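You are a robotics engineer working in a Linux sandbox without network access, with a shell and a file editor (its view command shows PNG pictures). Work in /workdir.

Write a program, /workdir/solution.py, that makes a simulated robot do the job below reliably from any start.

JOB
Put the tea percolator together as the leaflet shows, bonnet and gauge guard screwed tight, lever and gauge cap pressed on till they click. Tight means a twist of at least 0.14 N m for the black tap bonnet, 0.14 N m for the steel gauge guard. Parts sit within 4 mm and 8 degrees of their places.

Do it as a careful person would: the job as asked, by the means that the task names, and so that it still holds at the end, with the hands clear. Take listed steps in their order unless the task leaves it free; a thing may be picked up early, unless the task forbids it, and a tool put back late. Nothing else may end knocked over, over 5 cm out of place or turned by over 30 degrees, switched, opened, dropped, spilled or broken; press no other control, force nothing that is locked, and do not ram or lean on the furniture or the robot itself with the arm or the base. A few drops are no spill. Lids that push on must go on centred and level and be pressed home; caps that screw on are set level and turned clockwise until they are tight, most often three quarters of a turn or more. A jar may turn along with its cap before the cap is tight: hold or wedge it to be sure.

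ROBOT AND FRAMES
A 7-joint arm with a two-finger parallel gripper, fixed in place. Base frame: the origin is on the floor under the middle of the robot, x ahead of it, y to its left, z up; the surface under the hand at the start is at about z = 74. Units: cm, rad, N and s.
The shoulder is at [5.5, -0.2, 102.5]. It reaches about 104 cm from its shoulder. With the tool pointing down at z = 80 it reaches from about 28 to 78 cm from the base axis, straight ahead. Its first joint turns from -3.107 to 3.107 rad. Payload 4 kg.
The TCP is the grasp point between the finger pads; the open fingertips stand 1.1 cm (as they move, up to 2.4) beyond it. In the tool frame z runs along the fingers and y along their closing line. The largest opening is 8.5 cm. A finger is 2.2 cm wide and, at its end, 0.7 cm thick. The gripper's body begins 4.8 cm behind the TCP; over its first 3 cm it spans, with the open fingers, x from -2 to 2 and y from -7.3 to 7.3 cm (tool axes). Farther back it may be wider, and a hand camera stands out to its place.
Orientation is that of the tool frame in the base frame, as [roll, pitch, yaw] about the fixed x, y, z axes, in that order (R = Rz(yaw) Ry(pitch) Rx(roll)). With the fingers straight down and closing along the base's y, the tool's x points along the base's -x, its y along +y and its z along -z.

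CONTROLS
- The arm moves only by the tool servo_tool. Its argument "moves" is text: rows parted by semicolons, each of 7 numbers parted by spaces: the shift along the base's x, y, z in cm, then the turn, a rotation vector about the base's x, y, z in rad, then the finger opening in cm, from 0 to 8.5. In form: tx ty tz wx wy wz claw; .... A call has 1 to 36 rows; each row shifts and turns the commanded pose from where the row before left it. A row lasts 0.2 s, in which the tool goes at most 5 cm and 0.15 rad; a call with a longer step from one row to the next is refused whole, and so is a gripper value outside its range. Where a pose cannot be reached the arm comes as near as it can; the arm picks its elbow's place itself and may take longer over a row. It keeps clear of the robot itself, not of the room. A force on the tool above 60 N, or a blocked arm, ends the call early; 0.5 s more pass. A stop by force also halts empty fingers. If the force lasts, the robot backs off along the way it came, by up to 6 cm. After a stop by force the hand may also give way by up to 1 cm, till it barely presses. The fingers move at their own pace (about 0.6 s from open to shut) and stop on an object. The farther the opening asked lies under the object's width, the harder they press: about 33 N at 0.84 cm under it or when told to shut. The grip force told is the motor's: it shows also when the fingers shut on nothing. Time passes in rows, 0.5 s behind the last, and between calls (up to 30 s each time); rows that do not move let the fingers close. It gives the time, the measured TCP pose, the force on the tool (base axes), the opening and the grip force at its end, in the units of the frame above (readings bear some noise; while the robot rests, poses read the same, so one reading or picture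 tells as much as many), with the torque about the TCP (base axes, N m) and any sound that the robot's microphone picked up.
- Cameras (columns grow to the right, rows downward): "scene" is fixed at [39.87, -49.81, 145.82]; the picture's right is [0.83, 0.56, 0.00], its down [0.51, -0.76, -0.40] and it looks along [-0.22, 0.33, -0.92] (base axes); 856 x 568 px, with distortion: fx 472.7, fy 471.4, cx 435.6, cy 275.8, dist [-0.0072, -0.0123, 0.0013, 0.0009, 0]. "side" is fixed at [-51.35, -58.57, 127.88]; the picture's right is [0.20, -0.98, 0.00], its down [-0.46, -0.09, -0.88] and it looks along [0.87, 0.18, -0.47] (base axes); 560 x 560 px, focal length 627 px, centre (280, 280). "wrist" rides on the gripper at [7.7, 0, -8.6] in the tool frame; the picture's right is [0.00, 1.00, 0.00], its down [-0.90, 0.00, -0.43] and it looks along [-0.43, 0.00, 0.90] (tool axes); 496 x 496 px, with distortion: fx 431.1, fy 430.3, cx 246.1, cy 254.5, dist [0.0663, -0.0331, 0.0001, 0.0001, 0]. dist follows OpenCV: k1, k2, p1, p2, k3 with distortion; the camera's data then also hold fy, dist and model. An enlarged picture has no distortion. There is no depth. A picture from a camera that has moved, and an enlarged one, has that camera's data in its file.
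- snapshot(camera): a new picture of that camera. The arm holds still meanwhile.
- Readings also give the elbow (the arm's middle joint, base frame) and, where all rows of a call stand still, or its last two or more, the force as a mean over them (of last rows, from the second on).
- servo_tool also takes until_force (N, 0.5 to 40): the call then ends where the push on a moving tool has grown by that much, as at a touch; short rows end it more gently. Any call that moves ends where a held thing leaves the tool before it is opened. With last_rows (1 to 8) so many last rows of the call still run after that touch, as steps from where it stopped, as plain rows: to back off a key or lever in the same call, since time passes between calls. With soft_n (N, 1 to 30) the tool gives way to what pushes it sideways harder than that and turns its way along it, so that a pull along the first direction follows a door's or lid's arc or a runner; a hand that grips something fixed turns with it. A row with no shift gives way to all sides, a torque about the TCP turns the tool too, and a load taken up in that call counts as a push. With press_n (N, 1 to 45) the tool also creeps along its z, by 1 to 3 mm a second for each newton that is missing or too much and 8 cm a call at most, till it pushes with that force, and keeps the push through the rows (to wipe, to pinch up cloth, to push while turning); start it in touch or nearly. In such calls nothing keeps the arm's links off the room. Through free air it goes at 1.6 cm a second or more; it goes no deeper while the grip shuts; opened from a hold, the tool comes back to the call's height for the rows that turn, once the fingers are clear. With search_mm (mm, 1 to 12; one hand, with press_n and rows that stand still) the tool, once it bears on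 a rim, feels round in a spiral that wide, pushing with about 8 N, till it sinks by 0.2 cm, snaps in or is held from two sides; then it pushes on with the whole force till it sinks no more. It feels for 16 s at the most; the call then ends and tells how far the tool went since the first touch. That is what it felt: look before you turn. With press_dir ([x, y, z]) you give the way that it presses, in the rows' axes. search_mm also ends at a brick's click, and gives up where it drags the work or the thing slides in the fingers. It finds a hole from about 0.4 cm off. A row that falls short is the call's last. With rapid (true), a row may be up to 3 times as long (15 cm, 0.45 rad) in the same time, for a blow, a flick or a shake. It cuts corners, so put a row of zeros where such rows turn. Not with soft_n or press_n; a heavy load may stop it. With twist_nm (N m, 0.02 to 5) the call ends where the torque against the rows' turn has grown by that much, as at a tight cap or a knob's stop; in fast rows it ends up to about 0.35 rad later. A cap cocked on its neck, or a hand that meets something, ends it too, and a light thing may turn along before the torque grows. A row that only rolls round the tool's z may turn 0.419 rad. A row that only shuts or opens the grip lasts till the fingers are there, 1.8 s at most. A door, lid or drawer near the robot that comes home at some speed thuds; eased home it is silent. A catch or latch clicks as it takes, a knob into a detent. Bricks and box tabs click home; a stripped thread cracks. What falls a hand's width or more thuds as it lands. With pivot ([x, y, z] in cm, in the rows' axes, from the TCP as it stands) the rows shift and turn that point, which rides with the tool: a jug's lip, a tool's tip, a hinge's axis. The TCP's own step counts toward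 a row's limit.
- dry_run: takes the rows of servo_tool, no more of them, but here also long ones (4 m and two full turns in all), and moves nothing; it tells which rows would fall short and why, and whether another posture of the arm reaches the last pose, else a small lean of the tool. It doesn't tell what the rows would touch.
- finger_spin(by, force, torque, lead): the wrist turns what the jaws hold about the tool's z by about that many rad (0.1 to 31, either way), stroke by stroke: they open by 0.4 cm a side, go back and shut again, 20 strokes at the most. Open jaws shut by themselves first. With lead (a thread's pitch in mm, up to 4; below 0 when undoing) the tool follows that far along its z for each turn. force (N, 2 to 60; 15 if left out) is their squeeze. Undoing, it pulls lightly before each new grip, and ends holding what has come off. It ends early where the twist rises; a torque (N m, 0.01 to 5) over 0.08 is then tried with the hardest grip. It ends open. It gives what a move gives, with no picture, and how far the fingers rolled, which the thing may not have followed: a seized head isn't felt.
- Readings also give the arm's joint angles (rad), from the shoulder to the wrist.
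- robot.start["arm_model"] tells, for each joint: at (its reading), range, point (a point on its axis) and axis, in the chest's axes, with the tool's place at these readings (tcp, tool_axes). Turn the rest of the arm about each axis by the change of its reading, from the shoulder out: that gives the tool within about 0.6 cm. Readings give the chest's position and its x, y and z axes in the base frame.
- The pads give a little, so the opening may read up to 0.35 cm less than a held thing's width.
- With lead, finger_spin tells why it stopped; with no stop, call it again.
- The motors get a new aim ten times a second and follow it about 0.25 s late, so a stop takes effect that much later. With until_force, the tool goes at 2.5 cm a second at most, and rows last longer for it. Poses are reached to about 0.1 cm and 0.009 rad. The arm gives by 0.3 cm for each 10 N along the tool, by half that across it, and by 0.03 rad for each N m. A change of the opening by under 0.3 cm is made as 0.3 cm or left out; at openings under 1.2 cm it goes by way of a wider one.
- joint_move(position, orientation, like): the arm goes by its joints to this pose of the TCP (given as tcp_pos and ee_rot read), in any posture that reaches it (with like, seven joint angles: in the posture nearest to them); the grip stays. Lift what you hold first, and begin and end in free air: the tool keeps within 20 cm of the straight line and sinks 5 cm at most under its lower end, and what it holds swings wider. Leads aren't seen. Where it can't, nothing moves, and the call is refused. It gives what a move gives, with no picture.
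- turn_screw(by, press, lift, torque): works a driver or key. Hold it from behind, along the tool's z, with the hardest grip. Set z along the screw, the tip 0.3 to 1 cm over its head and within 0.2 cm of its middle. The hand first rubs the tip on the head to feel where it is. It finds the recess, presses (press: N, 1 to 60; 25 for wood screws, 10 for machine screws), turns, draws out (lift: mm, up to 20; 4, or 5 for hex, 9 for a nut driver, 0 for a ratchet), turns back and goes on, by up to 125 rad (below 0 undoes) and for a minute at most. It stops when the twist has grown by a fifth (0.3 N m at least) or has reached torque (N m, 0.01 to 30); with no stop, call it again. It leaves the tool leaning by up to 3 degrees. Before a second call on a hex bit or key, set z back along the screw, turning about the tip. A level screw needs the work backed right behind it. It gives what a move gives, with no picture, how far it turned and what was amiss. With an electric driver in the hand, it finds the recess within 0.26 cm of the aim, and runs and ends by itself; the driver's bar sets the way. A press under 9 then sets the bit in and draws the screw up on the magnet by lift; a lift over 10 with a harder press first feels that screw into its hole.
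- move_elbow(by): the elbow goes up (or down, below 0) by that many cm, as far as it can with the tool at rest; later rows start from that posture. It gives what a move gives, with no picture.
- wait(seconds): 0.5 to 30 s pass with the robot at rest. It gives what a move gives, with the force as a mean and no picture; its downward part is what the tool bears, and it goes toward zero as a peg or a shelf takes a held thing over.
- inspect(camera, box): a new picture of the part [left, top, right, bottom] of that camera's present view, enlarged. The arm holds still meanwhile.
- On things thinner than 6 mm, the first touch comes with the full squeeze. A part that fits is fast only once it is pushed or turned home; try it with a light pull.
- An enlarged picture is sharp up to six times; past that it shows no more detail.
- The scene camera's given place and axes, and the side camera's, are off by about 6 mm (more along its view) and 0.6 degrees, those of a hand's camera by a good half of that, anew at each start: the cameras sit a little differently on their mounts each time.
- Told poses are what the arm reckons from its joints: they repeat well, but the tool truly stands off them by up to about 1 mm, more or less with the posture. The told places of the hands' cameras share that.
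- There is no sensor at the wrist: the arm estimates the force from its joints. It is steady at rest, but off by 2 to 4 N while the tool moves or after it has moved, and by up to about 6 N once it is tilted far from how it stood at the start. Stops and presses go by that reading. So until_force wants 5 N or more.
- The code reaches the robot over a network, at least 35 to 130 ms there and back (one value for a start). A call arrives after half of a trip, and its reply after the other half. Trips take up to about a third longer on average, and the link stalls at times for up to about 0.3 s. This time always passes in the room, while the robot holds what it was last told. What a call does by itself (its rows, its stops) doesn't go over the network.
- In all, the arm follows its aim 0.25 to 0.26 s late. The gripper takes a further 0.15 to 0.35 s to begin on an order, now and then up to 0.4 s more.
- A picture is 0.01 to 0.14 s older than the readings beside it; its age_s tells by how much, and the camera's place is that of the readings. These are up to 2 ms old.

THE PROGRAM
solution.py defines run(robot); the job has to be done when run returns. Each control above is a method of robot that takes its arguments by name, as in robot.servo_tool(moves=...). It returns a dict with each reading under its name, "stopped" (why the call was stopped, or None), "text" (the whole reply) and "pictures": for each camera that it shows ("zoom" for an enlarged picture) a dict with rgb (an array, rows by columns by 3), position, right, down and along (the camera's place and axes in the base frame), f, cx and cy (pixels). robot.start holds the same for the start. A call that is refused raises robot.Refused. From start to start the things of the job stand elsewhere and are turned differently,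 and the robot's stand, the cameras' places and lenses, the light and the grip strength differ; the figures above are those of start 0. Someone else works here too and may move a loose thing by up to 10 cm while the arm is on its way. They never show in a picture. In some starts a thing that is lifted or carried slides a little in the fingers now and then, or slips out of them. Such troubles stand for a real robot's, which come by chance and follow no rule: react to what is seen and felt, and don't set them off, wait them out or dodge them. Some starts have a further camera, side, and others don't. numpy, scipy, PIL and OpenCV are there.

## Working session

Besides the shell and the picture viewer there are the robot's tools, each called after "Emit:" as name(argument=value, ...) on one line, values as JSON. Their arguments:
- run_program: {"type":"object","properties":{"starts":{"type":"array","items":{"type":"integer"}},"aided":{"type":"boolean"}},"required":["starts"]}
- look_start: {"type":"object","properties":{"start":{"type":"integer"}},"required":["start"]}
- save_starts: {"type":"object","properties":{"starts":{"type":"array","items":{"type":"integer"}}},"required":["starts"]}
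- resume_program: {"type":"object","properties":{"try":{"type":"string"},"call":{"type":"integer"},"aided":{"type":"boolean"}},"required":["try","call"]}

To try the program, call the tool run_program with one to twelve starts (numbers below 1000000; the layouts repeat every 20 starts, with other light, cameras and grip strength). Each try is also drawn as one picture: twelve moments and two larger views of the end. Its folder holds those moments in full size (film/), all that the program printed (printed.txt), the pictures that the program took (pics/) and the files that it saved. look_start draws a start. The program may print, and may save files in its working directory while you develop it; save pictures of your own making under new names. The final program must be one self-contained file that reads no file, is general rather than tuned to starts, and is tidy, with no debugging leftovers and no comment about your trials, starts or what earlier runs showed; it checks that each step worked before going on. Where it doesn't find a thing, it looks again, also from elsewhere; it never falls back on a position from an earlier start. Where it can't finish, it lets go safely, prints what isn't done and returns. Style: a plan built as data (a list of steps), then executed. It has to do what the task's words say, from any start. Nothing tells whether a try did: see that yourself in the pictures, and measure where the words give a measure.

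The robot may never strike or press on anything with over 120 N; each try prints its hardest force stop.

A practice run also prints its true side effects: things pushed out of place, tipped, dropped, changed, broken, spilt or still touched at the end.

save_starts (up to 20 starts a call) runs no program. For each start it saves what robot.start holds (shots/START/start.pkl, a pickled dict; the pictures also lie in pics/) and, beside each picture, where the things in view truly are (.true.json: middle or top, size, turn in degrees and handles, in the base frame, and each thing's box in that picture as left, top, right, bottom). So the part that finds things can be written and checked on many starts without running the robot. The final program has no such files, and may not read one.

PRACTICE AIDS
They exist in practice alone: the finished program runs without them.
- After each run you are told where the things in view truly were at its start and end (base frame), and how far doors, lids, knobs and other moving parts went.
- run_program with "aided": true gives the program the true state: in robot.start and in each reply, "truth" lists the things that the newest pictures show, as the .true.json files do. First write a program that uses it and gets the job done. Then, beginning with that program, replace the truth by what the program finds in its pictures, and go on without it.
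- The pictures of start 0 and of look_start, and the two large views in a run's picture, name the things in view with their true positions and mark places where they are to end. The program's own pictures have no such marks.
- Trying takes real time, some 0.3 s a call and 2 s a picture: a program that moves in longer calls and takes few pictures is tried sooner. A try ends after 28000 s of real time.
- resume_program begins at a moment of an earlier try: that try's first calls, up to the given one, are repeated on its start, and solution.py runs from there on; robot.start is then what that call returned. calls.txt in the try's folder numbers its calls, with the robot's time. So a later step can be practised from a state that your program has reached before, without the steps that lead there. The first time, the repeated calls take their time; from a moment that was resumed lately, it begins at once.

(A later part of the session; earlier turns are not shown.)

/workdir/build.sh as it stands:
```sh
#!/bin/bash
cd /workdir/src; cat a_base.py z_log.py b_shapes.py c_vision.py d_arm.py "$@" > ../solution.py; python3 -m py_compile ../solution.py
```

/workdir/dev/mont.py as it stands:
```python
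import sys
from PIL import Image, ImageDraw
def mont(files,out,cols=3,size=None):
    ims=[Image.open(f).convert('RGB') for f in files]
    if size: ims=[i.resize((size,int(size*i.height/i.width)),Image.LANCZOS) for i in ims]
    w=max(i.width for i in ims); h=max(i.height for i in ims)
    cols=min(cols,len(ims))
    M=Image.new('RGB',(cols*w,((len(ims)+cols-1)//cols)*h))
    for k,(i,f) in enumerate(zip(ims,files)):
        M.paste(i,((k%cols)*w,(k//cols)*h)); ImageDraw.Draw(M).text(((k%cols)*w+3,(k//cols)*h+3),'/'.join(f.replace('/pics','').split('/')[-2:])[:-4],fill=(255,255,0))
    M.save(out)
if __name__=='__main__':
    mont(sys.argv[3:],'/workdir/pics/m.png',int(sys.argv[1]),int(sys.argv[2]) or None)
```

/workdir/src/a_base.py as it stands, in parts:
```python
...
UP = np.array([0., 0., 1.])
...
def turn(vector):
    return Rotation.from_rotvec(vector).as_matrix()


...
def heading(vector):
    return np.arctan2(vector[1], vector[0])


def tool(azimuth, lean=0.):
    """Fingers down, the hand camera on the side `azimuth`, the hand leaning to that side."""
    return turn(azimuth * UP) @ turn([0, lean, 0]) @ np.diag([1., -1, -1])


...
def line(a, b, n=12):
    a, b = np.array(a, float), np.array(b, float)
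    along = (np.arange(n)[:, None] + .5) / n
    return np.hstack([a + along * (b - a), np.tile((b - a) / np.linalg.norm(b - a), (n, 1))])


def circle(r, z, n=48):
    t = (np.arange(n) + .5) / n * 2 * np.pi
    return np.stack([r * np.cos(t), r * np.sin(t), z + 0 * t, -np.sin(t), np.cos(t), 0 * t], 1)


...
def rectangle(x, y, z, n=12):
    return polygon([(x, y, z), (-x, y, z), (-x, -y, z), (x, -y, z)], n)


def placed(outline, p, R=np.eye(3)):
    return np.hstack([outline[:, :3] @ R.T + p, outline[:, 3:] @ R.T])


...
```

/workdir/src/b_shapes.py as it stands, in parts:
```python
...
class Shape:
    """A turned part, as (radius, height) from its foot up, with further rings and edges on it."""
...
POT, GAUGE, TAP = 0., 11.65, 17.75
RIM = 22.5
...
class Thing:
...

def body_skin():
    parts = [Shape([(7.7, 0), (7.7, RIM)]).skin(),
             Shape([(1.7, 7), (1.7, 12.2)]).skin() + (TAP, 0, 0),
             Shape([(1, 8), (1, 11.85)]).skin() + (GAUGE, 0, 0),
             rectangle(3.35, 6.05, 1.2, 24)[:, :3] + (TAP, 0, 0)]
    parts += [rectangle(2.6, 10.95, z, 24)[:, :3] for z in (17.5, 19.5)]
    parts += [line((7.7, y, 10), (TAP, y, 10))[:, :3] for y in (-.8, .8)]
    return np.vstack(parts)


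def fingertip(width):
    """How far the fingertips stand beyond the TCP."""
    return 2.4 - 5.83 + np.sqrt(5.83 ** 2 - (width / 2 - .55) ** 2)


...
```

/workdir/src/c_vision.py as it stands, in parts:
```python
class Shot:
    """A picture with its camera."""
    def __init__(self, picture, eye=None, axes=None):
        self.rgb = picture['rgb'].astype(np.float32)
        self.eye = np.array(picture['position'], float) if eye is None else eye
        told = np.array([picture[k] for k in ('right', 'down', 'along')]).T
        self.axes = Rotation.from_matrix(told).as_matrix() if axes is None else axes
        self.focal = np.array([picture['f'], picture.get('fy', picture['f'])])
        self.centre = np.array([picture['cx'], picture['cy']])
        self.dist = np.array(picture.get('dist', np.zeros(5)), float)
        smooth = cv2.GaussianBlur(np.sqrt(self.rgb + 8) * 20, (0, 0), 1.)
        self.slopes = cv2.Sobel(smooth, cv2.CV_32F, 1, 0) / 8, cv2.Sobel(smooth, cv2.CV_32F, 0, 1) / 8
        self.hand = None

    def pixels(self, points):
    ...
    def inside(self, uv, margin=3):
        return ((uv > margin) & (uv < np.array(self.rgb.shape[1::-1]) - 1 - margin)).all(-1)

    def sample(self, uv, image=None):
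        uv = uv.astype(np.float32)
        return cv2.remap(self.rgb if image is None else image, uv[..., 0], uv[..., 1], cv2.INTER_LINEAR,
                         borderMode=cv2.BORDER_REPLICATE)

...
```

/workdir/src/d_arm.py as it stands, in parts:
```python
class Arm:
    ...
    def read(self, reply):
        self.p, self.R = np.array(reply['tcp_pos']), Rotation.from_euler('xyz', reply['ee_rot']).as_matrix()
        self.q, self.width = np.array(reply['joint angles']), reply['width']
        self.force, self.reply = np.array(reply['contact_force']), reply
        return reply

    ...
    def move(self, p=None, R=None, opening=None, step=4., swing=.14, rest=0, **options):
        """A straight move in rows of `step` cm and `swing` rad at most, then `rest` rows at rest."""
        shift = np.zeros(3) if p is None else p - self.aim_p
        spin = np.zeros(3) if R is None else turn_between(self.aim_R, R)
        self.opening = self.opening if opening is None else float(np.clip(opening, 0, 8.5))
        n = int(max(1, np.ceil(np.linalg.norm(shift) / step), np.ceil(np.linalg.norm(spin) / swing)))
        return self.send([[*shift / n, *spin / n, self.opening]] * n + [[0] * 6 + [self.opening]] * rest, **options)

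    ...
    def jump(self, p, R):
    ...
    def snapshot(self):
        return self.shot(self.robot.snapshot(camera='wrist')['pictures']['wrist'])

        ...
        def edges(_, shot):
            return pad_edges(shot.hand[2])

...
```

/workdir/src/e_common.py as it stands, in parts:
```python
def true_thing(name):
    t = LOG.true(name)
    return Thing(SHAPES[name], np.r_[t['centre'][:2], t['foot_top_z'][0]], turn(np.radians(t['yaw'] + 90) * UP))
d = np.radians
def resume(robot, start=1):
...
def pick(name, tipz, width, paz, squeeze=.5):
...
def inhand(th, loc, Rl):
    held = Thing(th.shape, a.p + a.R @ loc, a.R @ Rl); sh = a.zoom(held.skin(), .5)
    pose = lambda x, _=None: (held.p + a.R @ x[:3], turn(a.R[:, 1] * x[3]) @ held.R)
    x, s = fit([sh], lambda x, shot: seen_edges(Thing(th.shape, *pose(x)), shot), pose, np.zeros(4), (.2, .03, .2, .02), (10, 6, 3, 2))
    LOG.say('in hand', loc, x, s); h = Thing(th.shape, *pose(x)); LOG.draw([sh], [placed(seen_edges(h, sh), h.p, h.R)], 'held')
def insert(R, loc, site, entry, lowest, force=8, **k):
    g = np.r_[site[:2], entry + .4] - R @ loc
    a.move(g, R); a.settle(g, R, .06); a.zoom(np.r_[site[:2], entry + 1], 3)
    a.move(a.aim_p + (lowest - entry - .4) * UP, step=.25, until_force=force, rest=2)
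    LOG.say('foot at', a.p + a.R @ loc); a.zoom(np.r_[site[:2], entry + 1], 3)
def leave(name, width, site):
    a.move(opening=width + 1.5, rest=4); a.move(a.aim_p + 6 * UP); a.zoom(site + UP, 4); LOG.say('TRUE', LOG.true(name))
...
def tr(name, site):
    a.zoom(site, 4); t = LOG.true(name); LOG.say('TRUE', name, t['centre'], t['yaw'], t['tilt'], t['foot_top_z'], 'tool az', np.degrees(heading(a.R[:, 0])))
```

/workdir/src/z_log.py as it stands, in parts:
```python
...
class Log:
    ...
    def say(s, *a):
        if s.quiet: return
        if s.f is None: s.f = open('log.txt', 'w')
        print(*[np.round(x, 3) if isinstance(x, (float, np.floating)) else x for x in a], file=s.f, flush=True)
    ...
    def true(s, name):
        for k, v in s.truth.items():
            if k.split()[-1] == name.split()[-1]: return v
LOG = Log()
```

View /workdir/pics/m.png

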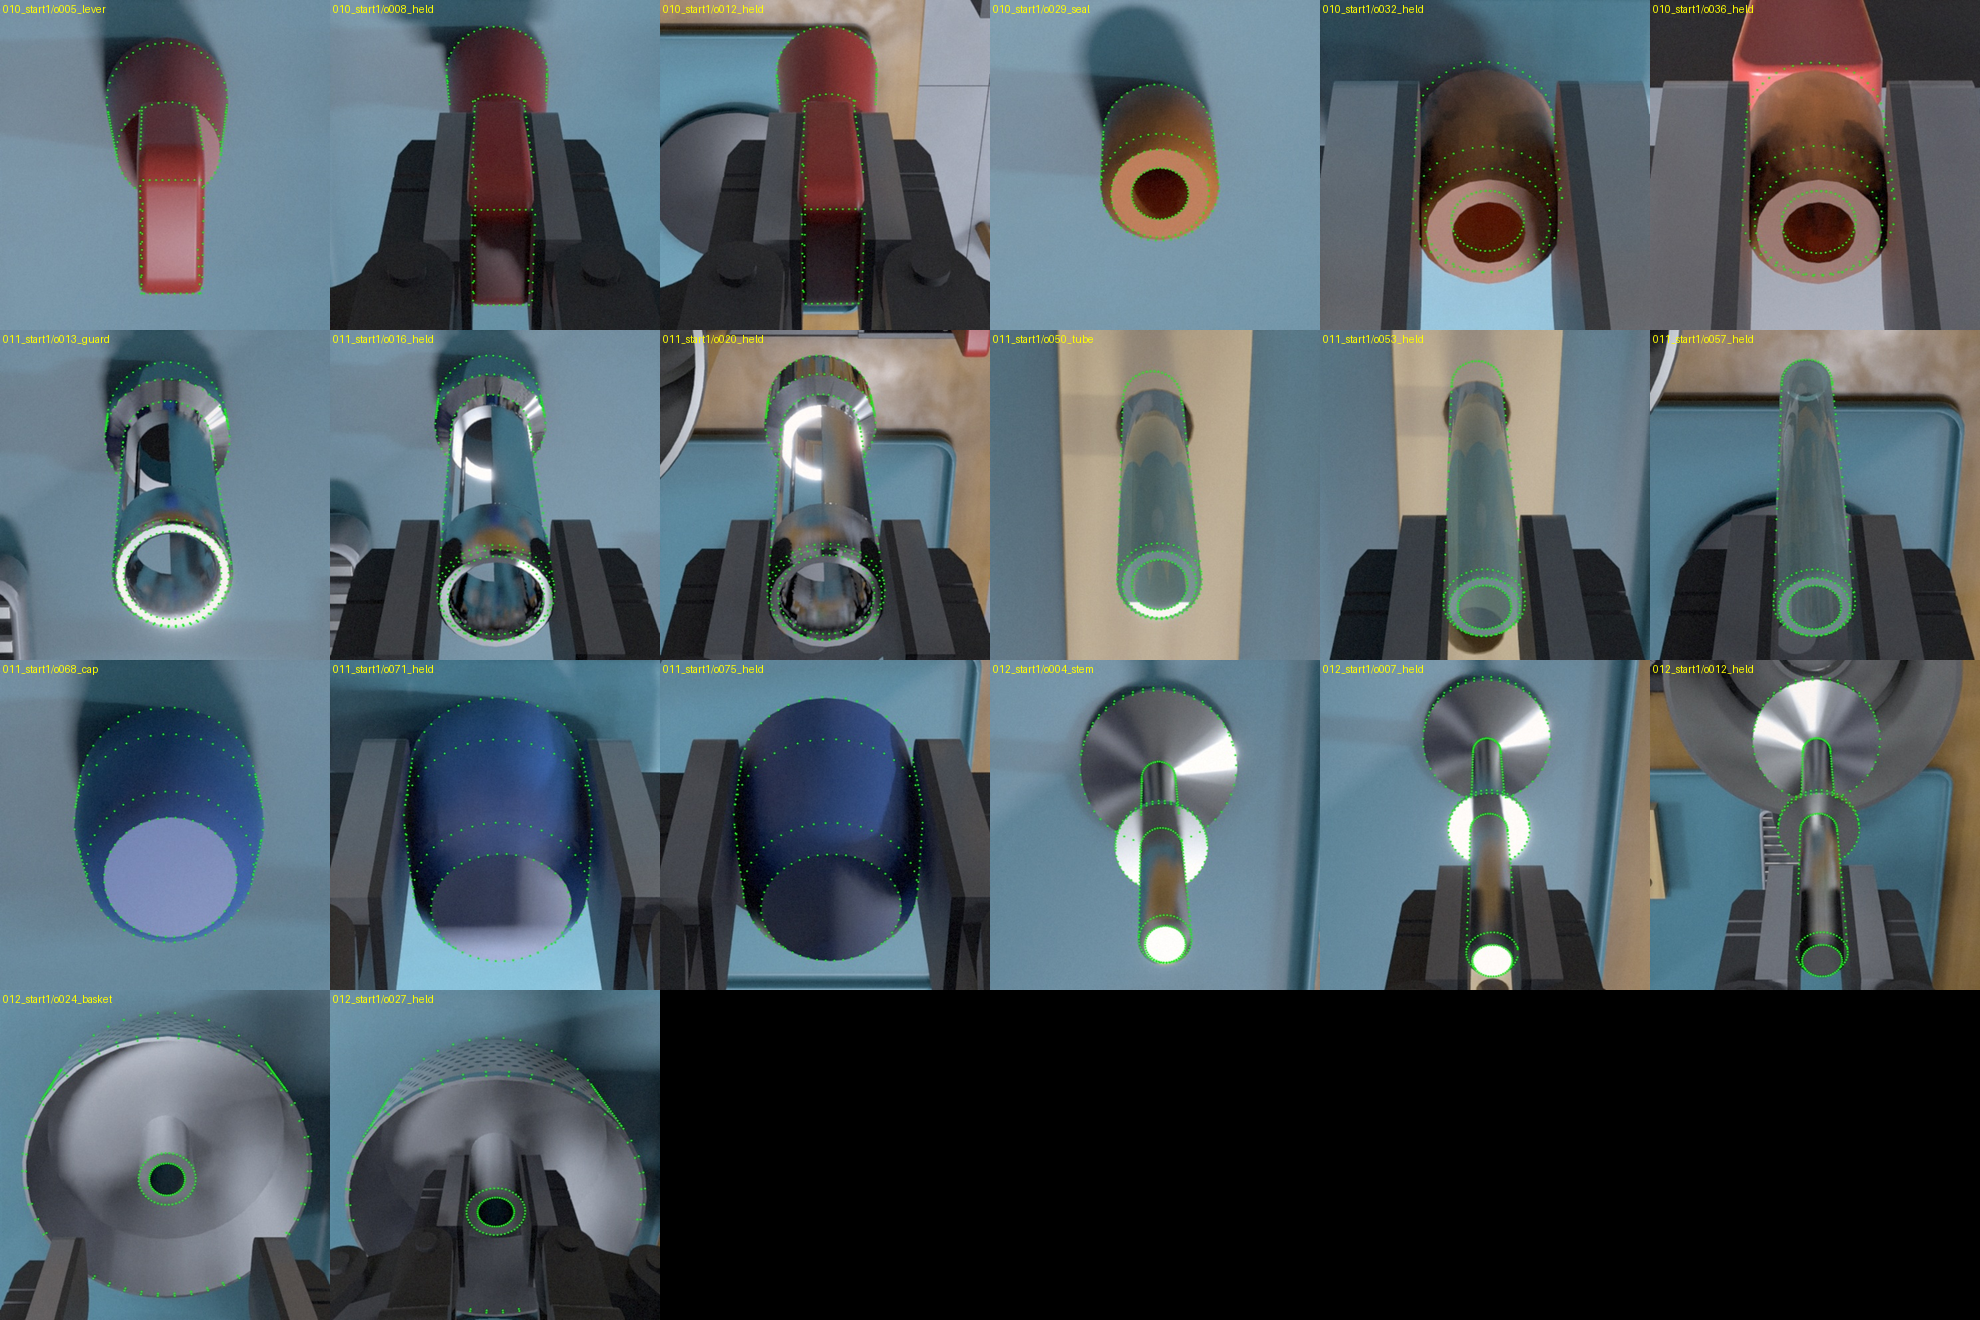

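```bash
cd /workdir/src; cat > e_exp5.py <<'E'
def run(robot):
    resume(robot); a.opening = 1.3
    R = tool(d(90)); well = np.r_[ob[:2], 82.9]; top = 94.8
    th = true_thing('basket'); loc = np.array([.045, 0, 4.391]); Rl = a.R.T
    a.move(np.r_[48, 36, 106.])
    a.jump(np.r_[ob[:2], 110], R); inhand(th, loc, Rl); insert(R, loc, well, top, top - 7, 6); leave('basket', 1.8, well + 10 * UP)
    th, loc, Rl = pick('cover', .9, 2.16, d(90))
    a.jump(np.r_[ob[:2], 110], R); inhand(th, loc, Rl); insert(R, loc, well, top, top - 4, 6); leave('cover', 2.2, well + 10 * UP)
    th, loc, Rl = pick('lid', 3.0, 3.15, d(90), .9)
    a.jump(np.r_[ob[:2], 112], R); inhand(th, loc, Rl); insert(R, loc, well, 96.6, 94.5, 6)
    for f in (10, 20, 30):
        a.move(press_n=f, rest=8); LOG.say('foot at', a.p + a.R @ loc); tr('lid', well + 15 * UP)
    leave('lid', 3.2, well + 14 * UP); a.move(a.aim_p + 8 * UP); a.snapshot(); rob.inspect(camera='side', box=[100,100,460,460])
    LOG.say('real', time.time() - LOG.t0)
E
../build.sh e_common.py e_exp5.py
```

```text
(no output)
```

Emit:
resume_program(try="runs/012_start1", call=277, aided=true)

```text
start 1: the program ran to its end; ended at 635 s after 59 calls; force stops 0; side effects: none; picture: runs/013_start1/film.png
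truly, at the start (base frame, cm): tea percolator middle [39.5, 9.0, 85.2], turned -90.0 degrees; white valve cup middle [54.5, -9.0, 75.9], turned -90.0 degrees; brass plunger middle [29.5, -10.0, 77.2], turned -90.0 degrees; orange gauge seal middle [54.2, -29.3, 75.2], turned -90.0 degrees; clear gauge tube middle [29.5, -16.0, 78.7], turned -90.0 degrees; steel riser stem middle [29.8, -27.0, 80.8], turned -90.0 degrees; steel tea basket middle [52.5, 44.0, 76.4], turned -90.0 degrees; steel basket cover middle [52.5, 30.0, 75.7], turned -90.0 degrees; percolator lid middle [35.0, 37.0, 76.8], turned -90.0 degrees; grey drip pan middle [44.0, -13.5, 75.4], turned -90.0 degrees; black tap bonnet middle [54.0, -16.5, 75.8], turned -90.0 degrees; red tap lever middle [54.2, -23.0, 77.5], turned -90.0 degrees; steel gauge guard middle [37.5, -22.5, 78.9], turned -90.0 degrees; blue gauge cap middle [37.5, -29.2, 75.9], turned -90.0 degrees; teal parts tray middle [42.0, 37.0, 74.7], turned -90.0 degrees
truly, at the end (base frame, cm): tea percolator middle [39.4, 9.0, 85.2], turned -90.0 degrees; clear gauge tube middle [34.6, 9.0, 91.1], turned -90.0 degrees; steel riser stem middle [46.3, 9.0, 88.4], turned 90.0 degrees; steel tea basket middle [46.2, 9.0, 91.5], turned -90.0 degrees; percolator lid middle [46.3, 9.0, 98.1], turned -90.0 degrees; grey drip pan middle [44.0, -13.5, 75.4], turned -90.0 degrees; black tap bonnet middle [28.4, 9.0, 86.6], turned -88.0 degrees; red tap lever middle [28.4, 9.0, 91.1], turned -90.0 degrees; steel gauge guard middle [34.5, 9.0, 89.3], turned -65.0 degrees; blue gauge cap middle [34.5, 9.0, 94.5], turned -90.0 degrees
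```

```bash
cd /workdir/runs; grep -v "servo [0-9]*  \[\|jump" $(ls -d 0* | tail -1)/log.txt | cut -c1-330 ; python3 ../dev/mont.py 6 330 013*/o*.jpg $(ls 013*/pics/*.png | tail -17)
```

```text
['stopped', 'text', 'clock', 'tcp_pos', 'ee_rot', 'contact_force', 'moment', 'width', 'gripper_force', 'joint angles', 'elbow', "joints allow a turn about the tool's z of", 'chest position', 'chest axes', 'truth', 'pictures', 'arm_model']
in hand [0.045 0.    4.391] [-0.026 -0.002  0.082 -0.001] 0.764
   #7 servo 32 {'until_force': 6} [46.24  8.95 93.82] err [0.07 0.04 1.68] [-0.  0.  0.] F [2.2, -0.3, 1.4] M [0.22, 0.47, 0.1] w 1.79 21.3 q7 1.34 t 576.8 | stopped in row 25: the force on the tool changed by as much as was asked []
foot at [46.238  8.995 89.429]
TRUE {'name': 'steel tea basket', 'centre': [46.2, 9.0, 91.5], 'size': [9.1, 9.1, 4.0], 'yaw': -90.0, 'tilt': 0, 'foot_top_z': [89.5, 93.5], 'n': 11}
cover [52.5 30.  74.4] [52.561 29.975 74.408] 0.599
in hand [0.015 0.    3.362] [-0.058 -0.001 -0.028 -0.011] 0.679
in hand [0.015 0.    3.362] [-0.017  0.002 -0.064 -0.008] 0.691
   #25 servo 20 {'until_force': 6} [46.31  8.94 96.23] err [ 0.07 -0.02  2.07] [ 0.    -0.001  0.003] F [0.4, 0.3, 1.6] M [0.07, 0.23, 0.04] w 2.21 25.7 q7 1.35 t 598.1 | stopped in row 12: the force on the tool changed by as much as was asked []
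foot at [46.312  8.955 92.868]
TRUE {'name': 'steel basket cover', 'centre': [46.3, 9.0, 94.2], 'size': [9.4, 9.4, 2.6], 'yaw': -90.0, 'tilt': 0, 'foot_top_z': [92.9, 95.5], 'n': 29}
lid [35.  37.  74.4] [35.038 36.984 74.42 ] 0.85
in hand [0.025 0.    5.3  ] [-0.036  0.003 -0.063  0.002] 0.729
in hand [0.025 0.    5.3  ] [-0.03  -0.005 -0.072  0.002] 0.742
   #46 servo 12 {'until_force': 6} [ 46.33   8.98 101.  ] err [ 0.11 -0.01  1.24] [ 0.    -0.001  0.002] F [1.4, 1.0, 3.9] M [0.07, 0.21, 0.06] w 3.13 43.3 q7 1.36 t 622.2 | stopped in row 8: the force on the tool changed by as much as was asked []
foot at [46.333  9.005 95.7  ]
   #48 servo 9 {'press_n': 10} [ 46.25   8.99 101.01] err [-0.08  0.01  0.01] [ 0.    -0.001 -0.   ] F [0.9, -0.4, 8.9] M [0.16, -0.01, 0.1] w 3.13 42.6 q7 1.35 t 624.6 | None ['mean force: [0.76, -0.43, 7.99]']
foot at [46.258  9.015 95.71 ]
TRUE lid [46.3, 9.0, 98.1] -90.0 0 [95.7, 100.6] tool az 90.126
   #50 servo 9 {'press_n': 20} [ 46.26   9.   101.  ] err [ 0.01  0.01 -0.01] [ 0.    -0.002 -0.001] F [0.1, -0.1, 18.8] M [0.03, 0.94, 0.06] w 3.13 43.0 q7 1.35 t 627.1 | None ['mean force: [-0.67, -0.22, 18.39]']
foot at [46.279  9.025 95.7  ]
TRUE lid [46.3, 9.0, 98.1] -90.0 0 [95.7, 100.6] tool az 90.069
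   #52 servo 9 {'press_n': 30} [ 46.26   9.   101.  ] err [0. 0. 0.] [ 0.    -0.002  0.   ] F [-3.2, -0.9, 30.0] M [-0.12, 0.89, 0.19] w 3.13 43.6 q7 1.35 t 629.6 | None ['mean force: [-2.55, -0.71, 28.04]']
foot at [46.29   9.025 95.7  ]
TRUE lid [46.3, 9.0, 98.1] -90.0 0 [95.7, 100.6] tool az 90.069
TRUE {'name': 'percolator lid', 'centre': [46.3, 9.0, 98.1], 'size': [15.6, 15.6, 4.9], 'yaw': -90.0, 'tilt': 0, 'foot_top_z': [95.7, 100.6], 'n': 56}
real 52.068
```

View /workdir/pics/m.png

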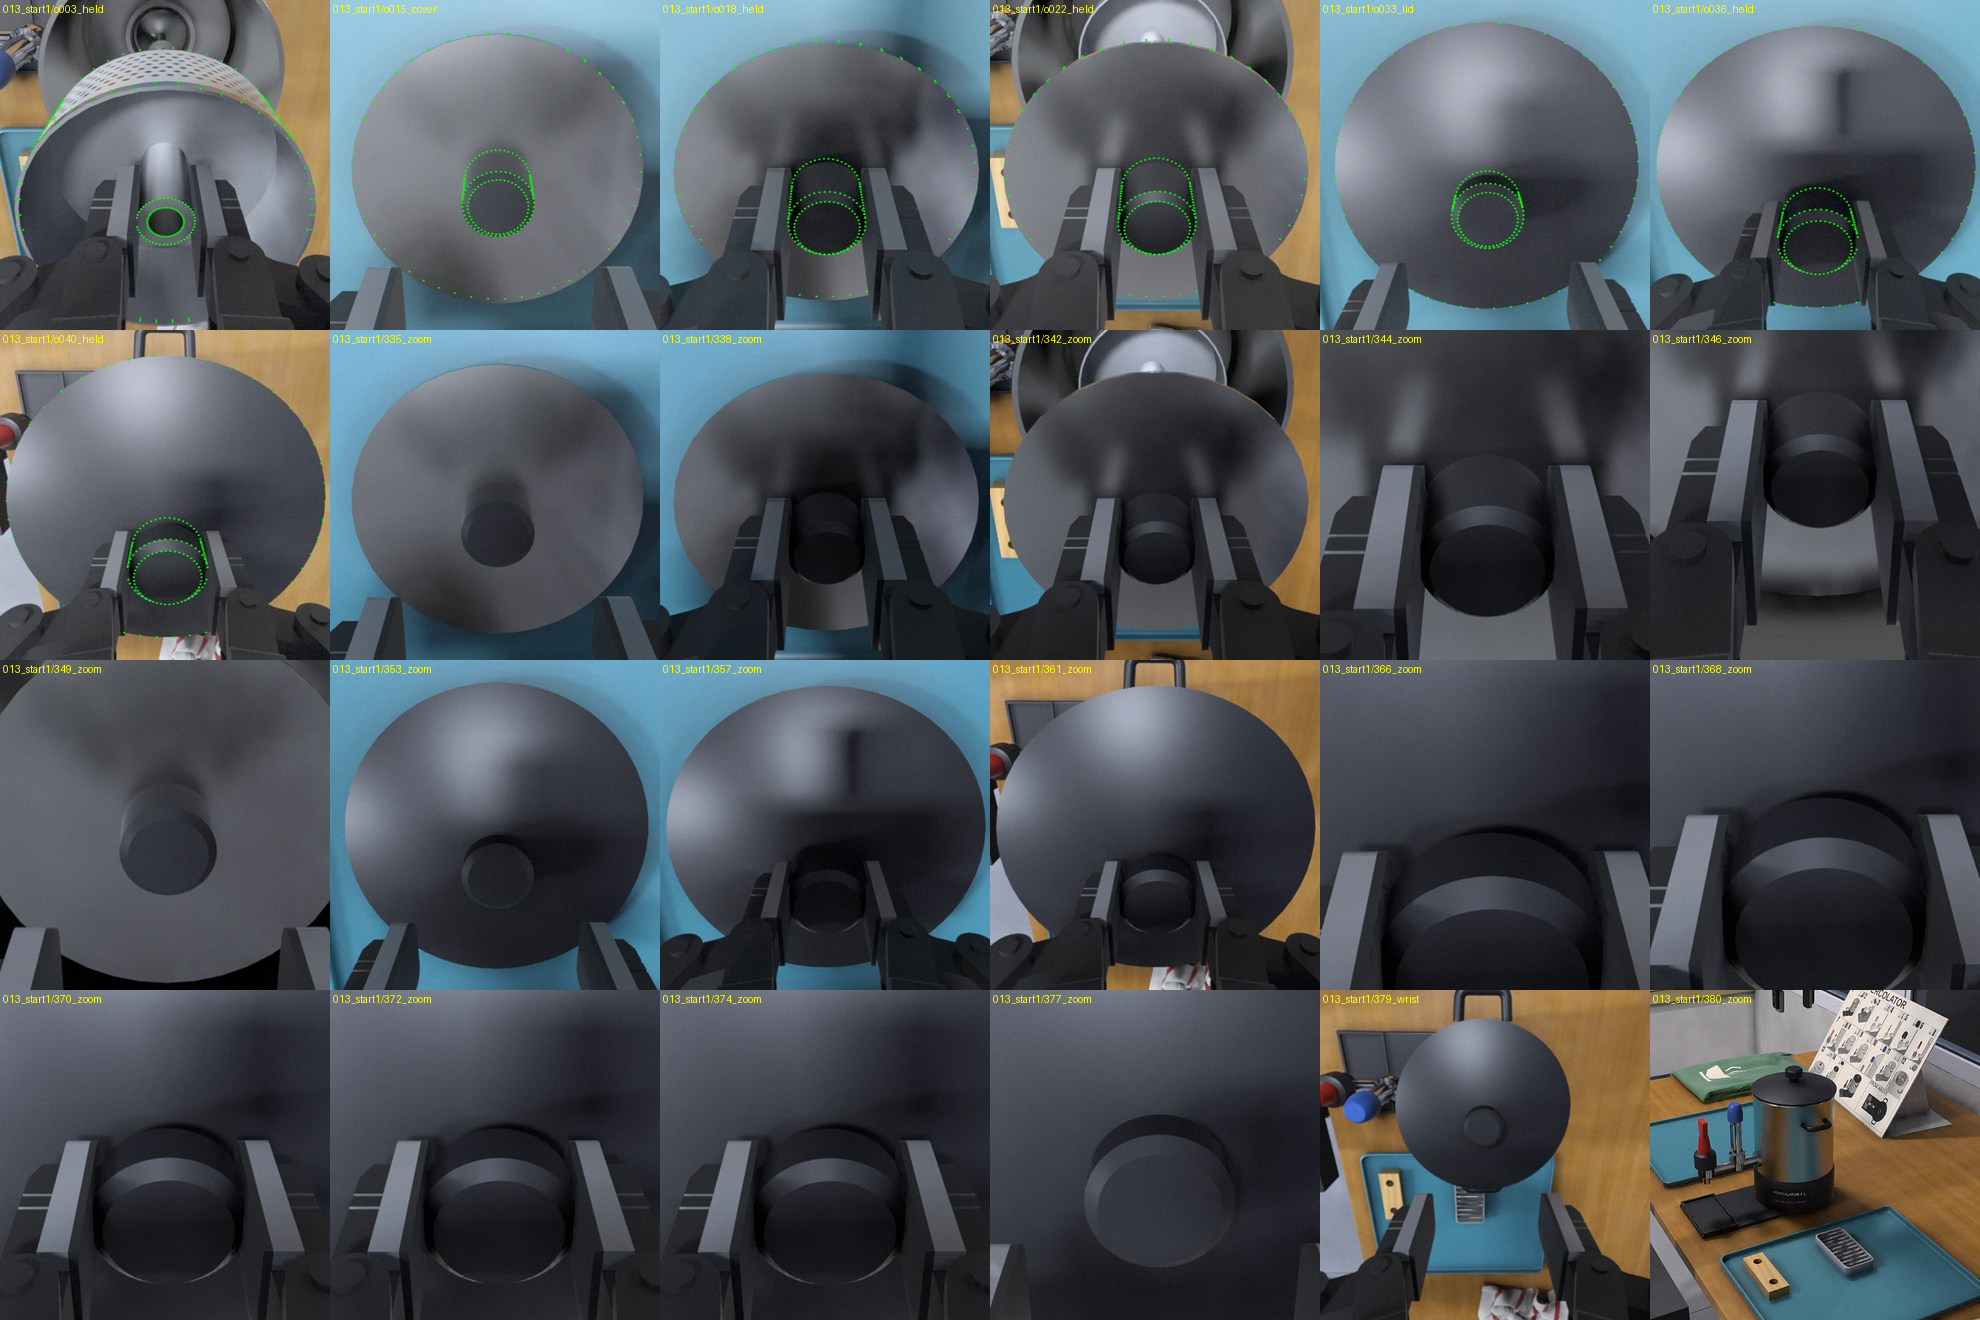

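```bash
cd /workdir; python3 dev/mont.py 5 400 $(for i in $(seq 0 19); do echo shots/$i/pics/000_side.png; done); ls runs/002_start1/pics/*zoom.png
```

```text
runs/002_start1/pics/001_zoom.png
runs/002_start1/pics/002_zoom.png
runs/002_start1/pics/003_zoom.png
runs/002_start1/pics/004_zoom.png
runs/002_start1/pics/005_zoom.png
```

View /workdir/pics/m.png

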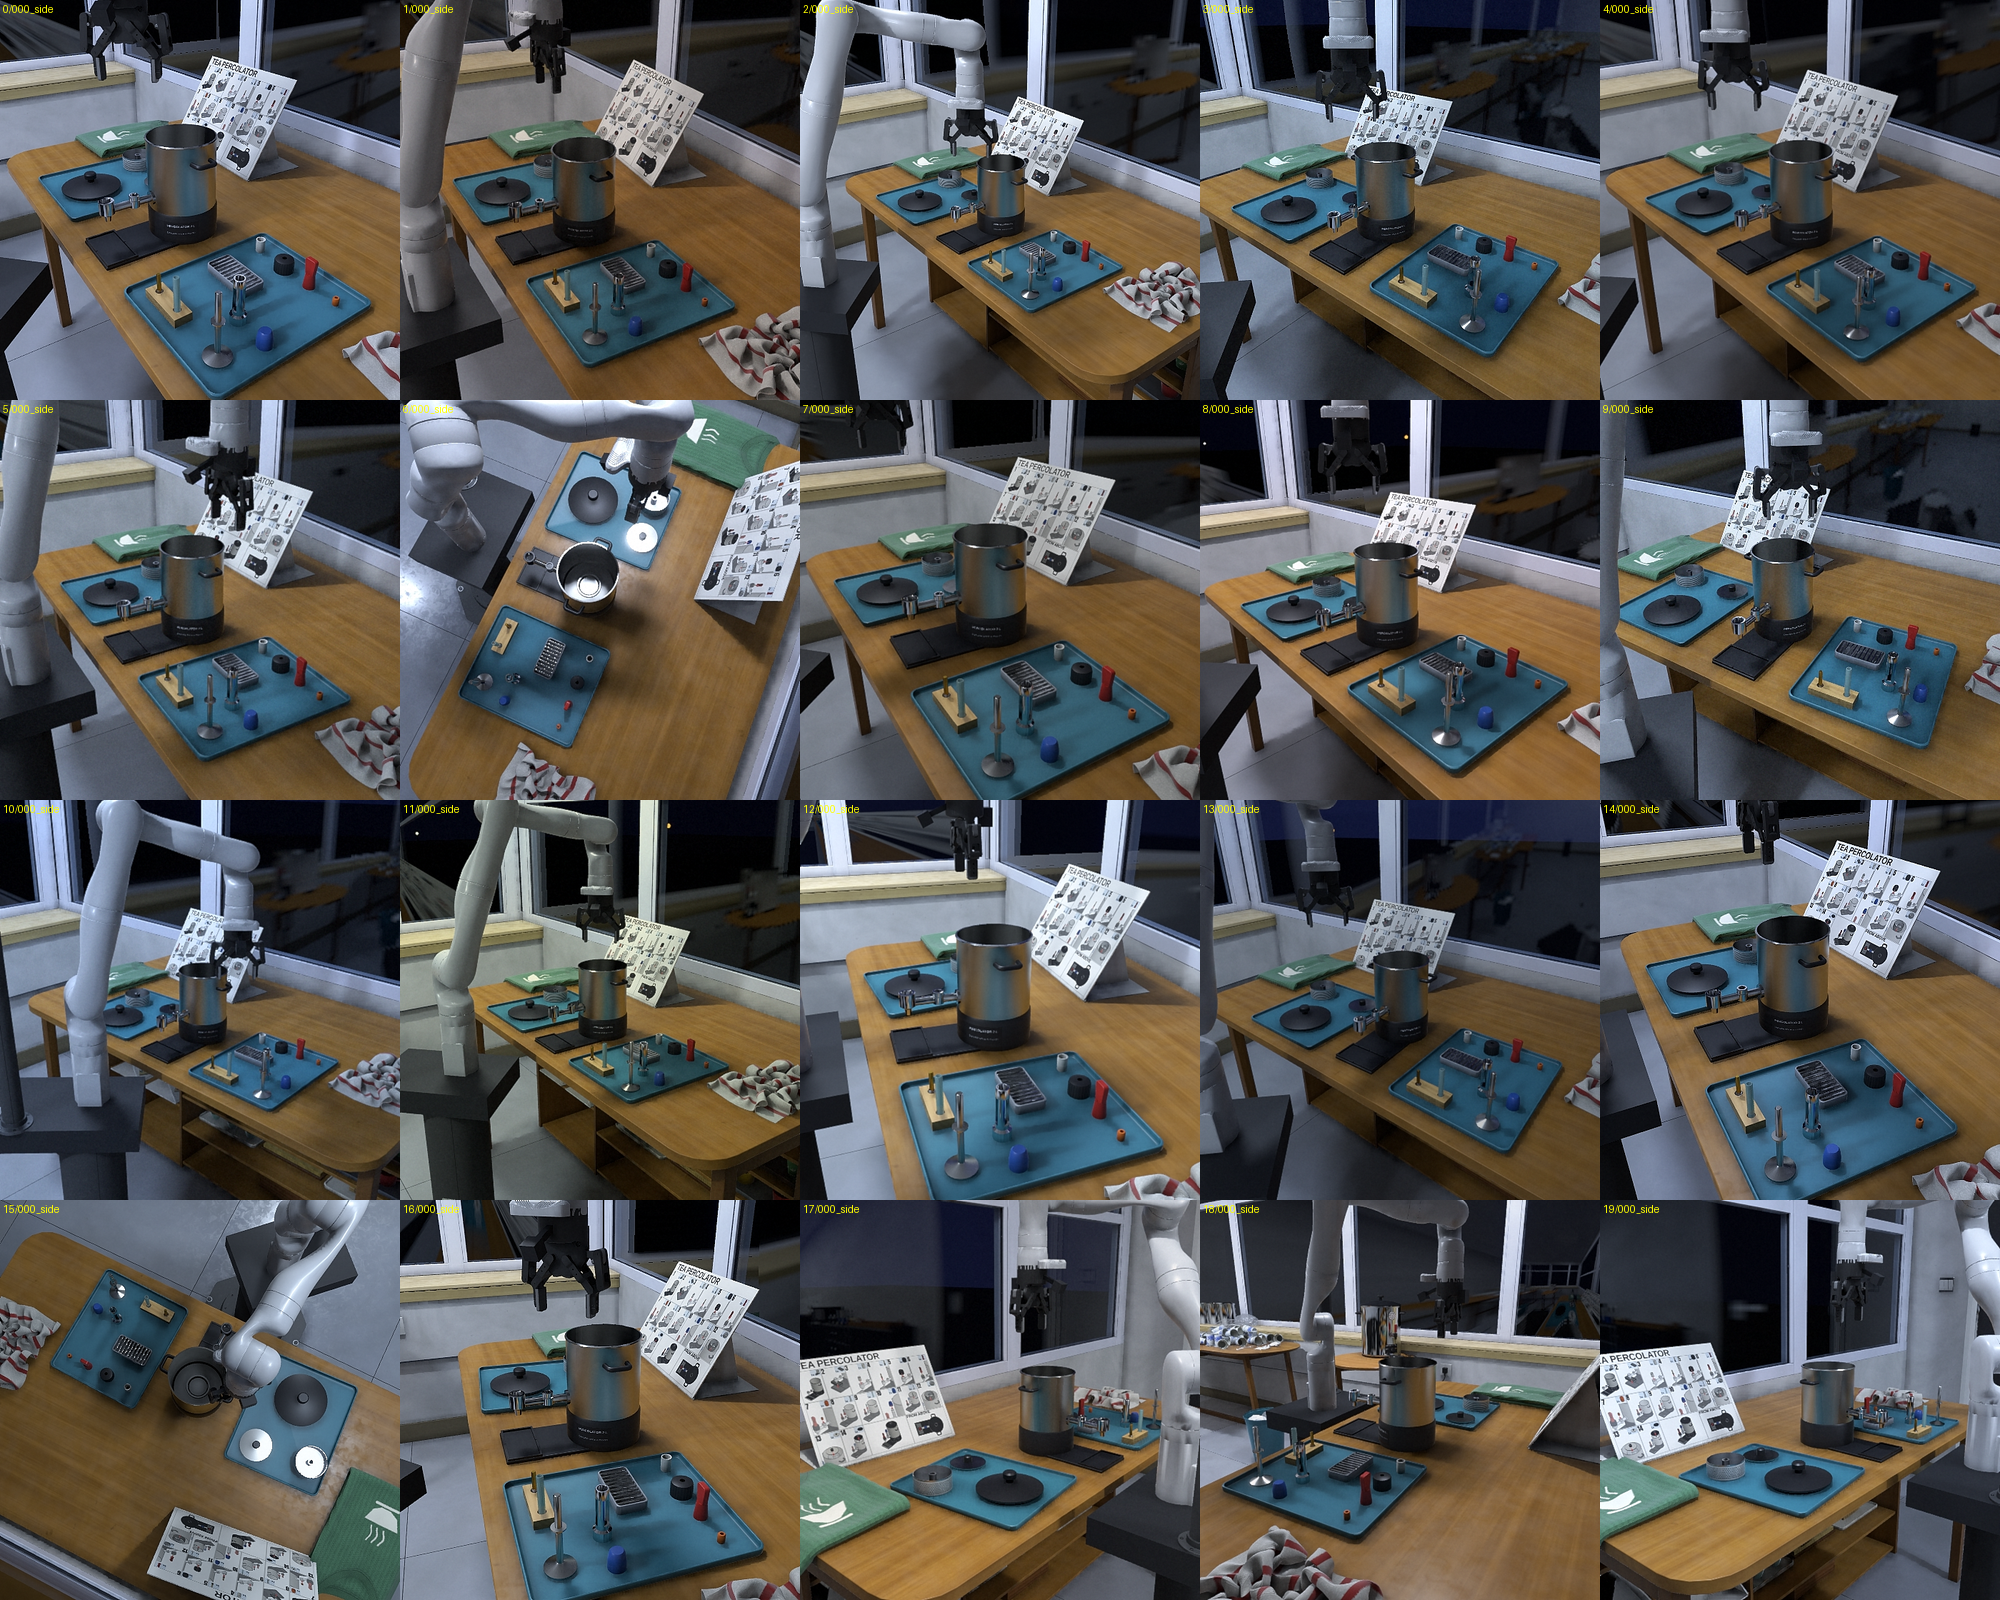

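```bash
cd /workdir/src; python3 - <<'E'
s=open('b_shapes.py').read()
old=s[s.index("def body_skin():"):s.index("def fingertip(width)")]
new='''class Body(Shape):
    """The pot with its handles, its pipe and the plate under it."""

    def holds(self, points):
        x, y, z = points[..., 0], points[..., 1], points[..., 2]
        r = np.hypot(x, y)
        return (((r < 7.55) & ((r > 7.1) | (z < 7.9)) & (z < RIM - .2))
                | ((np.hypot(x - TAP, y) < 1.6) & (z > 8.5) & (z < 12.1))
                | ((np.hypot(y, z - 9.8) < .7) & (x > 7.5) & (x < TAP)))

    def skin(self):
        posts = [Shape([(r, low), (r, high)]).skin() + (x, 0, 0)
                 for x, r, low, high in ((POT, 7.7, 0, RIM), (TAP, 1.7, 7, 12.2), (GAUGE, 1, 8, 11.85))]
        handles = [rectangle(2.6, 10.95, z, 24)[:, :3] for z in (17.5, 19.5)]
        return np.vstack(posts + handles + [self.edges[:, :3]])


def body_edges():
    plate = [line((8, y, .6), (21.2, y, .6), 24) for y in (-6.1, 6.1)] + [line((21.35, -6, .6), (21.35, 6, .6), 24)]
    pipe = [line((GAUGE + 1.1, y, 9.8), (TAP - 1.8, y, 9.8), 10) for y in (-.8, .8)]
    sockets = [placed(circle(r, z, 24), (x, 0, 0)) for x, r, z in ((TAP, 1.6, 12.2), (TAP, 1.19, 12.2), (GAUGE, 1, 11.85))]
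    return np.vstack(plate + pipe + sockets)


BODY = Body([(7.67, RIM - .15)], [(3.3, 8.9), (2.89, 8.9)], body_edges())


'''
s=s.replace(old,new); open('b_shapes.py','w').write(s)
E
cat > c2_search.py <<'E'

class Area:
    """A square of the table, as a grid, with the pictures that show it."""

    def __init__(self, shots, centre, half, step):
        self.shots, self.step, self.levels = shots, step, {}
        y, x = np.mgrid[-half:half:step, -half:half:step]
        self.grid = np.stack([x + centre[0], y + centre[1], 0 * x], -1).astype(np.float32)

    def level(self, z):
        """The direction of the edges, as a doubled angle, if they all lay at height z."""
        if z not in self.levels:
            total, count = 0, 0
            for shot in self.shots:
                uv = shot.pixels(self.grid + z * UP)
                flat = cv2.GaussianBlur(shot.sample(uv, shot.tones), (0, 0), .8)
                gx, gy = cv2.Sobel(flat, cv2.CV_32F, 1, 0) / 8, cv2.Sobel(flat, cv2.CV_32F, 0, 1) / 8
                a, b, seen = (gx * gx - gy * gy).sum(2), (2 * gx * gy).sum(2), shot.inside(uv)
                total, count = total + np.stack([a, b]) * seen / (np.hypot(a, b) + 9), count + seen
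            self.levels[z] = (total / np.maximum(count, 1) ** .7).astype(np.float32)
        return self.levels[z]

    def agreement(self, edges):
        """How well the level edges lie on edges of the pictures, for each place of the grid."""
        n, total = int(np.abs(edges[:, :2]).max() / self.step) + 2, 0
        for z in np.unique(edges[:, 2]):
            part = edges[edges[:, 2] == z]
            u, v = np.round(part[:, :2] / self.step).astype(int).T + n
            doubled = 2 * np.arctan2(part[:, 4], part[:, 3])
            for layer, weights in zip(self.level(round(z, 2)), (-np.cos(doubled), -np.sin(doubled))):
                kernel = np.zeros((2 * n + 1, 2 * n + 1), np.float32)
                np.add.at(kernel, (v, u), weights / len(edges))
                total = total + cv2.filter2D(layer, -1, kernel, borderType=cv2.BORDER_CONSTANT)
        return total

    def candidates(self, edges, z, count, yaws=(0.,)):
        """The likeliest places and turns for a thing with these level edges that stands at height z."""
        maps = np.array([self.agreement(placed(edges, z * UP, turn(yaw * UP))) for yaw in yaws])
        best, found = maps.max(0), []
        for _ in range(count):
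            v, u = np.unravel_index(best.argmax(), best.shape)
            found.append((self.grid[v, u] + z * UP, yaws[maps[:, v, u].argmax()], float(best[v, u])))
            cv2.circle(best, (int(u), int(v)), int(1.2 / self.step), -1, -1)
        return found

E
python3 - <<'E'
s=open('/workdir/src/c_vision.py').read()
s=s.replace("        smooth = cv2.GaussianBlur(np.sqrt(self.rgb + 8) * 20, (0, 0), 1.)\n","        self.tones = np.sqrt(self.rgb + 8) * 20\n        smooth = cv2.GaussianBlur(self.tones, (0, 0), 1.)\n")
open('/workdir/src/c_vision.py','w').write(s)
E
cat > ../dev/load.py <<'E'
import os, json, glob, sys
for f in ('a_base','z_log','b_shapes','c_vision','c2_search','d_arm'):
    exec(open(f'/workdir/src/{f}.py').read())
LOG.quiet=True
def show(ims, cols=4, name='m'):
    h = max(i.shape[0] for i in ims); w = max(i.shape[1] for i in ims); cols=min(cols,len(ims))
    M = np.zeros((h * ((len(ims) + cols - 1) // cols), w * cols, 3), np.uint8)
    for k, i in enumerate(ims): M[k // cols * h:k // cols * h + i.shape[0], k % cols * w:k % cols * w + i.shape[1]] = i
    cv2.imwrite(f'/workdir/pics/{name}.png', M[..., ::-1])
def draw(shot, E, scale=1, gamma=.7, rad=7):
    im = (255 * (np.clip(shot.rgb,0,255) / 255) ** gamma).astype(np.uint8); im = cv2.resize(im, None, fx=scale, fy=scale, interpolation=cv2.INTER_CUBIC)
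    if len(E):
      for u in (shot.pixels(E[:, :3]) + .5) * scale - .5:
        if np.abs(u).max() < 5000: cv2.circle(im, tuple(np.round(u * 8).astype(int)), rad, (0, 255, 0), -1, cv2.LINE_AA, 3)
    return im
def truth(k):
    T={}
    for f in glob.glob(f'/workdir/shots/{k%20}/pics/*.true.json'):
        for t in json.load(open(f))['things']: T[t['name'].split()[-1]]=t
    return T
def true_body(k):
    t=truth(k)['percolator']; R=turn(np.radians(t['yaw']+270)*UP); return Thing(BODY,np.r_[t['centre'][:2],74]-R[:,0]*6.75,R)
E
cat > ../dev/u4.py <<'E'
exec(open('/workdir/dev/load.py').read())
for k in range(20):
    st=pickle.load(open(f'/workdir/shots/{k}/start.pkl','rb')); b=true_body(k); t=time.time()
    A=Area([Shot(st['pictures']['scene'])],(40,0),60,.2)
    c=A.candidates(circle(7.6,RIM-.1,240),74,3)
    print(k,b.p,round(np.degrees(heading(b.R[:,0]))),[(round(float(np.linalg.norm(p-b.p)),1),round(s,2)) for p,_,s in c],round(time.time()-t,1),st['tcp_pos'])
E
python3 ../dev/u4.py
```

```text
0 [ 35.573 -36.573  74.   ] 135 [(0.7, 0.95), (21.4, 0.56), (1.6, 0.55)] 0.2 [19.69, -32.01, 112.14]
1 [46.25  9.   74.  ] 180 [(1.4, 0.87), (1.4, 0.62), (39.4, 0.56)] 0.1 [42.02, 18.63, 110.18]
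2 [ 43.616 -44.917  74.   ] 138 [(0.4, 0.97), (1.5, 0.69), (1.2, 0.54)] 0.1 [23.72, -39.41, 106.64]
3 [ 35.473 -43.973  74.   ] 135 [(0.6, 0.95), (1.0, 0.61), (23.1, 0.53)] 0.1 [27.67, -36.73, 107.29]
4 [ 39.337 -47.303  74.   ] 137 [(0.4, 0.9), (23.5, 0.55), (53.5, 0.54)] 0.1 [30.8, -34.16, 109.63]
5 [46.25 -1.   74.  ] 180 [(3.7, 0.85), (3.7, 0.62), (21.7, 0.6)] 0.1 [46.48, -15.8, 107.32]
6 [46.25 -1.   74.  ] 180 [(1.3, 0.87), (2.3, 0.66), (21.8, 0.57)] 0.1 [52.04, 15.56, 108.66]
7 [ 33.517 -42.616  74.   ] 132 [(0.8, 0.95), (0.6, 0.6), (1.4, 0.56)] 0.1 [43.23, -15.68, 112.04]
8 [ 31.973 -40.473  74.   ] 135 [(0.5, 0.9), (0.6, 0.64), (18.5, 0.61)] 0.1 [31.36, -33.64, 110.46]
9 [ 35.473 -36.873  74.   ] 135 [(0.5, 0.88), (1.2, 0.59), (22.5, 0.55)] 0.1 [27.16, -37.13, 108.14]
10 [ 42.573 -29.873  74.   ] 135 [(0.7, 0.96), (1.1, 0.56), (0.4, 0.56)] 0.1 [20.04, -38.06, 102.78]
11 [ 39.073 -33.373  74.   ] 135 [(0.7, 0.79), (15.2, 0.54), (1.1, 0.51)] 0.1 [37.47, -33.22, 105.0]
12 [47.146 -0.936 74.   ] 178 [(1.0, 0.95), (1.4, 0.7), (29.0, 0.56)] 0.1 [44.89, 9.96, 107.16]
13 [ 41.016 -41.517  74.   ] 138 [(0.3, 0.87), (0.7, 0.76), (0.8, 0.56)] 0.1 [49.48, -22.49, 105.17]
14 [49.449 -0.582 74.   ] -179 [(1.5, 0.95), (1.6, 0.64), (0.5, 0.62)] 0.1 [43.29, 0.75, 112.1]
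15 [ 35.473 -36.873  74.   ] 135 [(1.0, 0.91), (36.2, 0.54), (15.5, 0.51)] 0.1 [44.02, -29.77, 104.57]
16 [ 43.289 -38.456  74.   ] 134 [(3.1, 0.9), (2.7, 0.55), (53.9, 0.52)] 0.1 [27.43, -39.72, 105.7]
17 [46.25 -6.   74.  ] 180 [(0.7, 0.95), (0.9, 0.73), (18.2, 0.58)] 0.1 [45.25, 3.05, 109.48]
18 [ 46.25 -11.    74.  ] 180 [(0.4, 0.85), (31.1, 0.6), (21.7, 0.57)] 0.1 [49.92, 6.26, 102.51]
19 [48.05  9.2  74.  ] 180 [(2.1, 0.72), (22.6, 0.62), (22.6, 0.59)] 0.1 [42.3, 8.13, 110.13]
```

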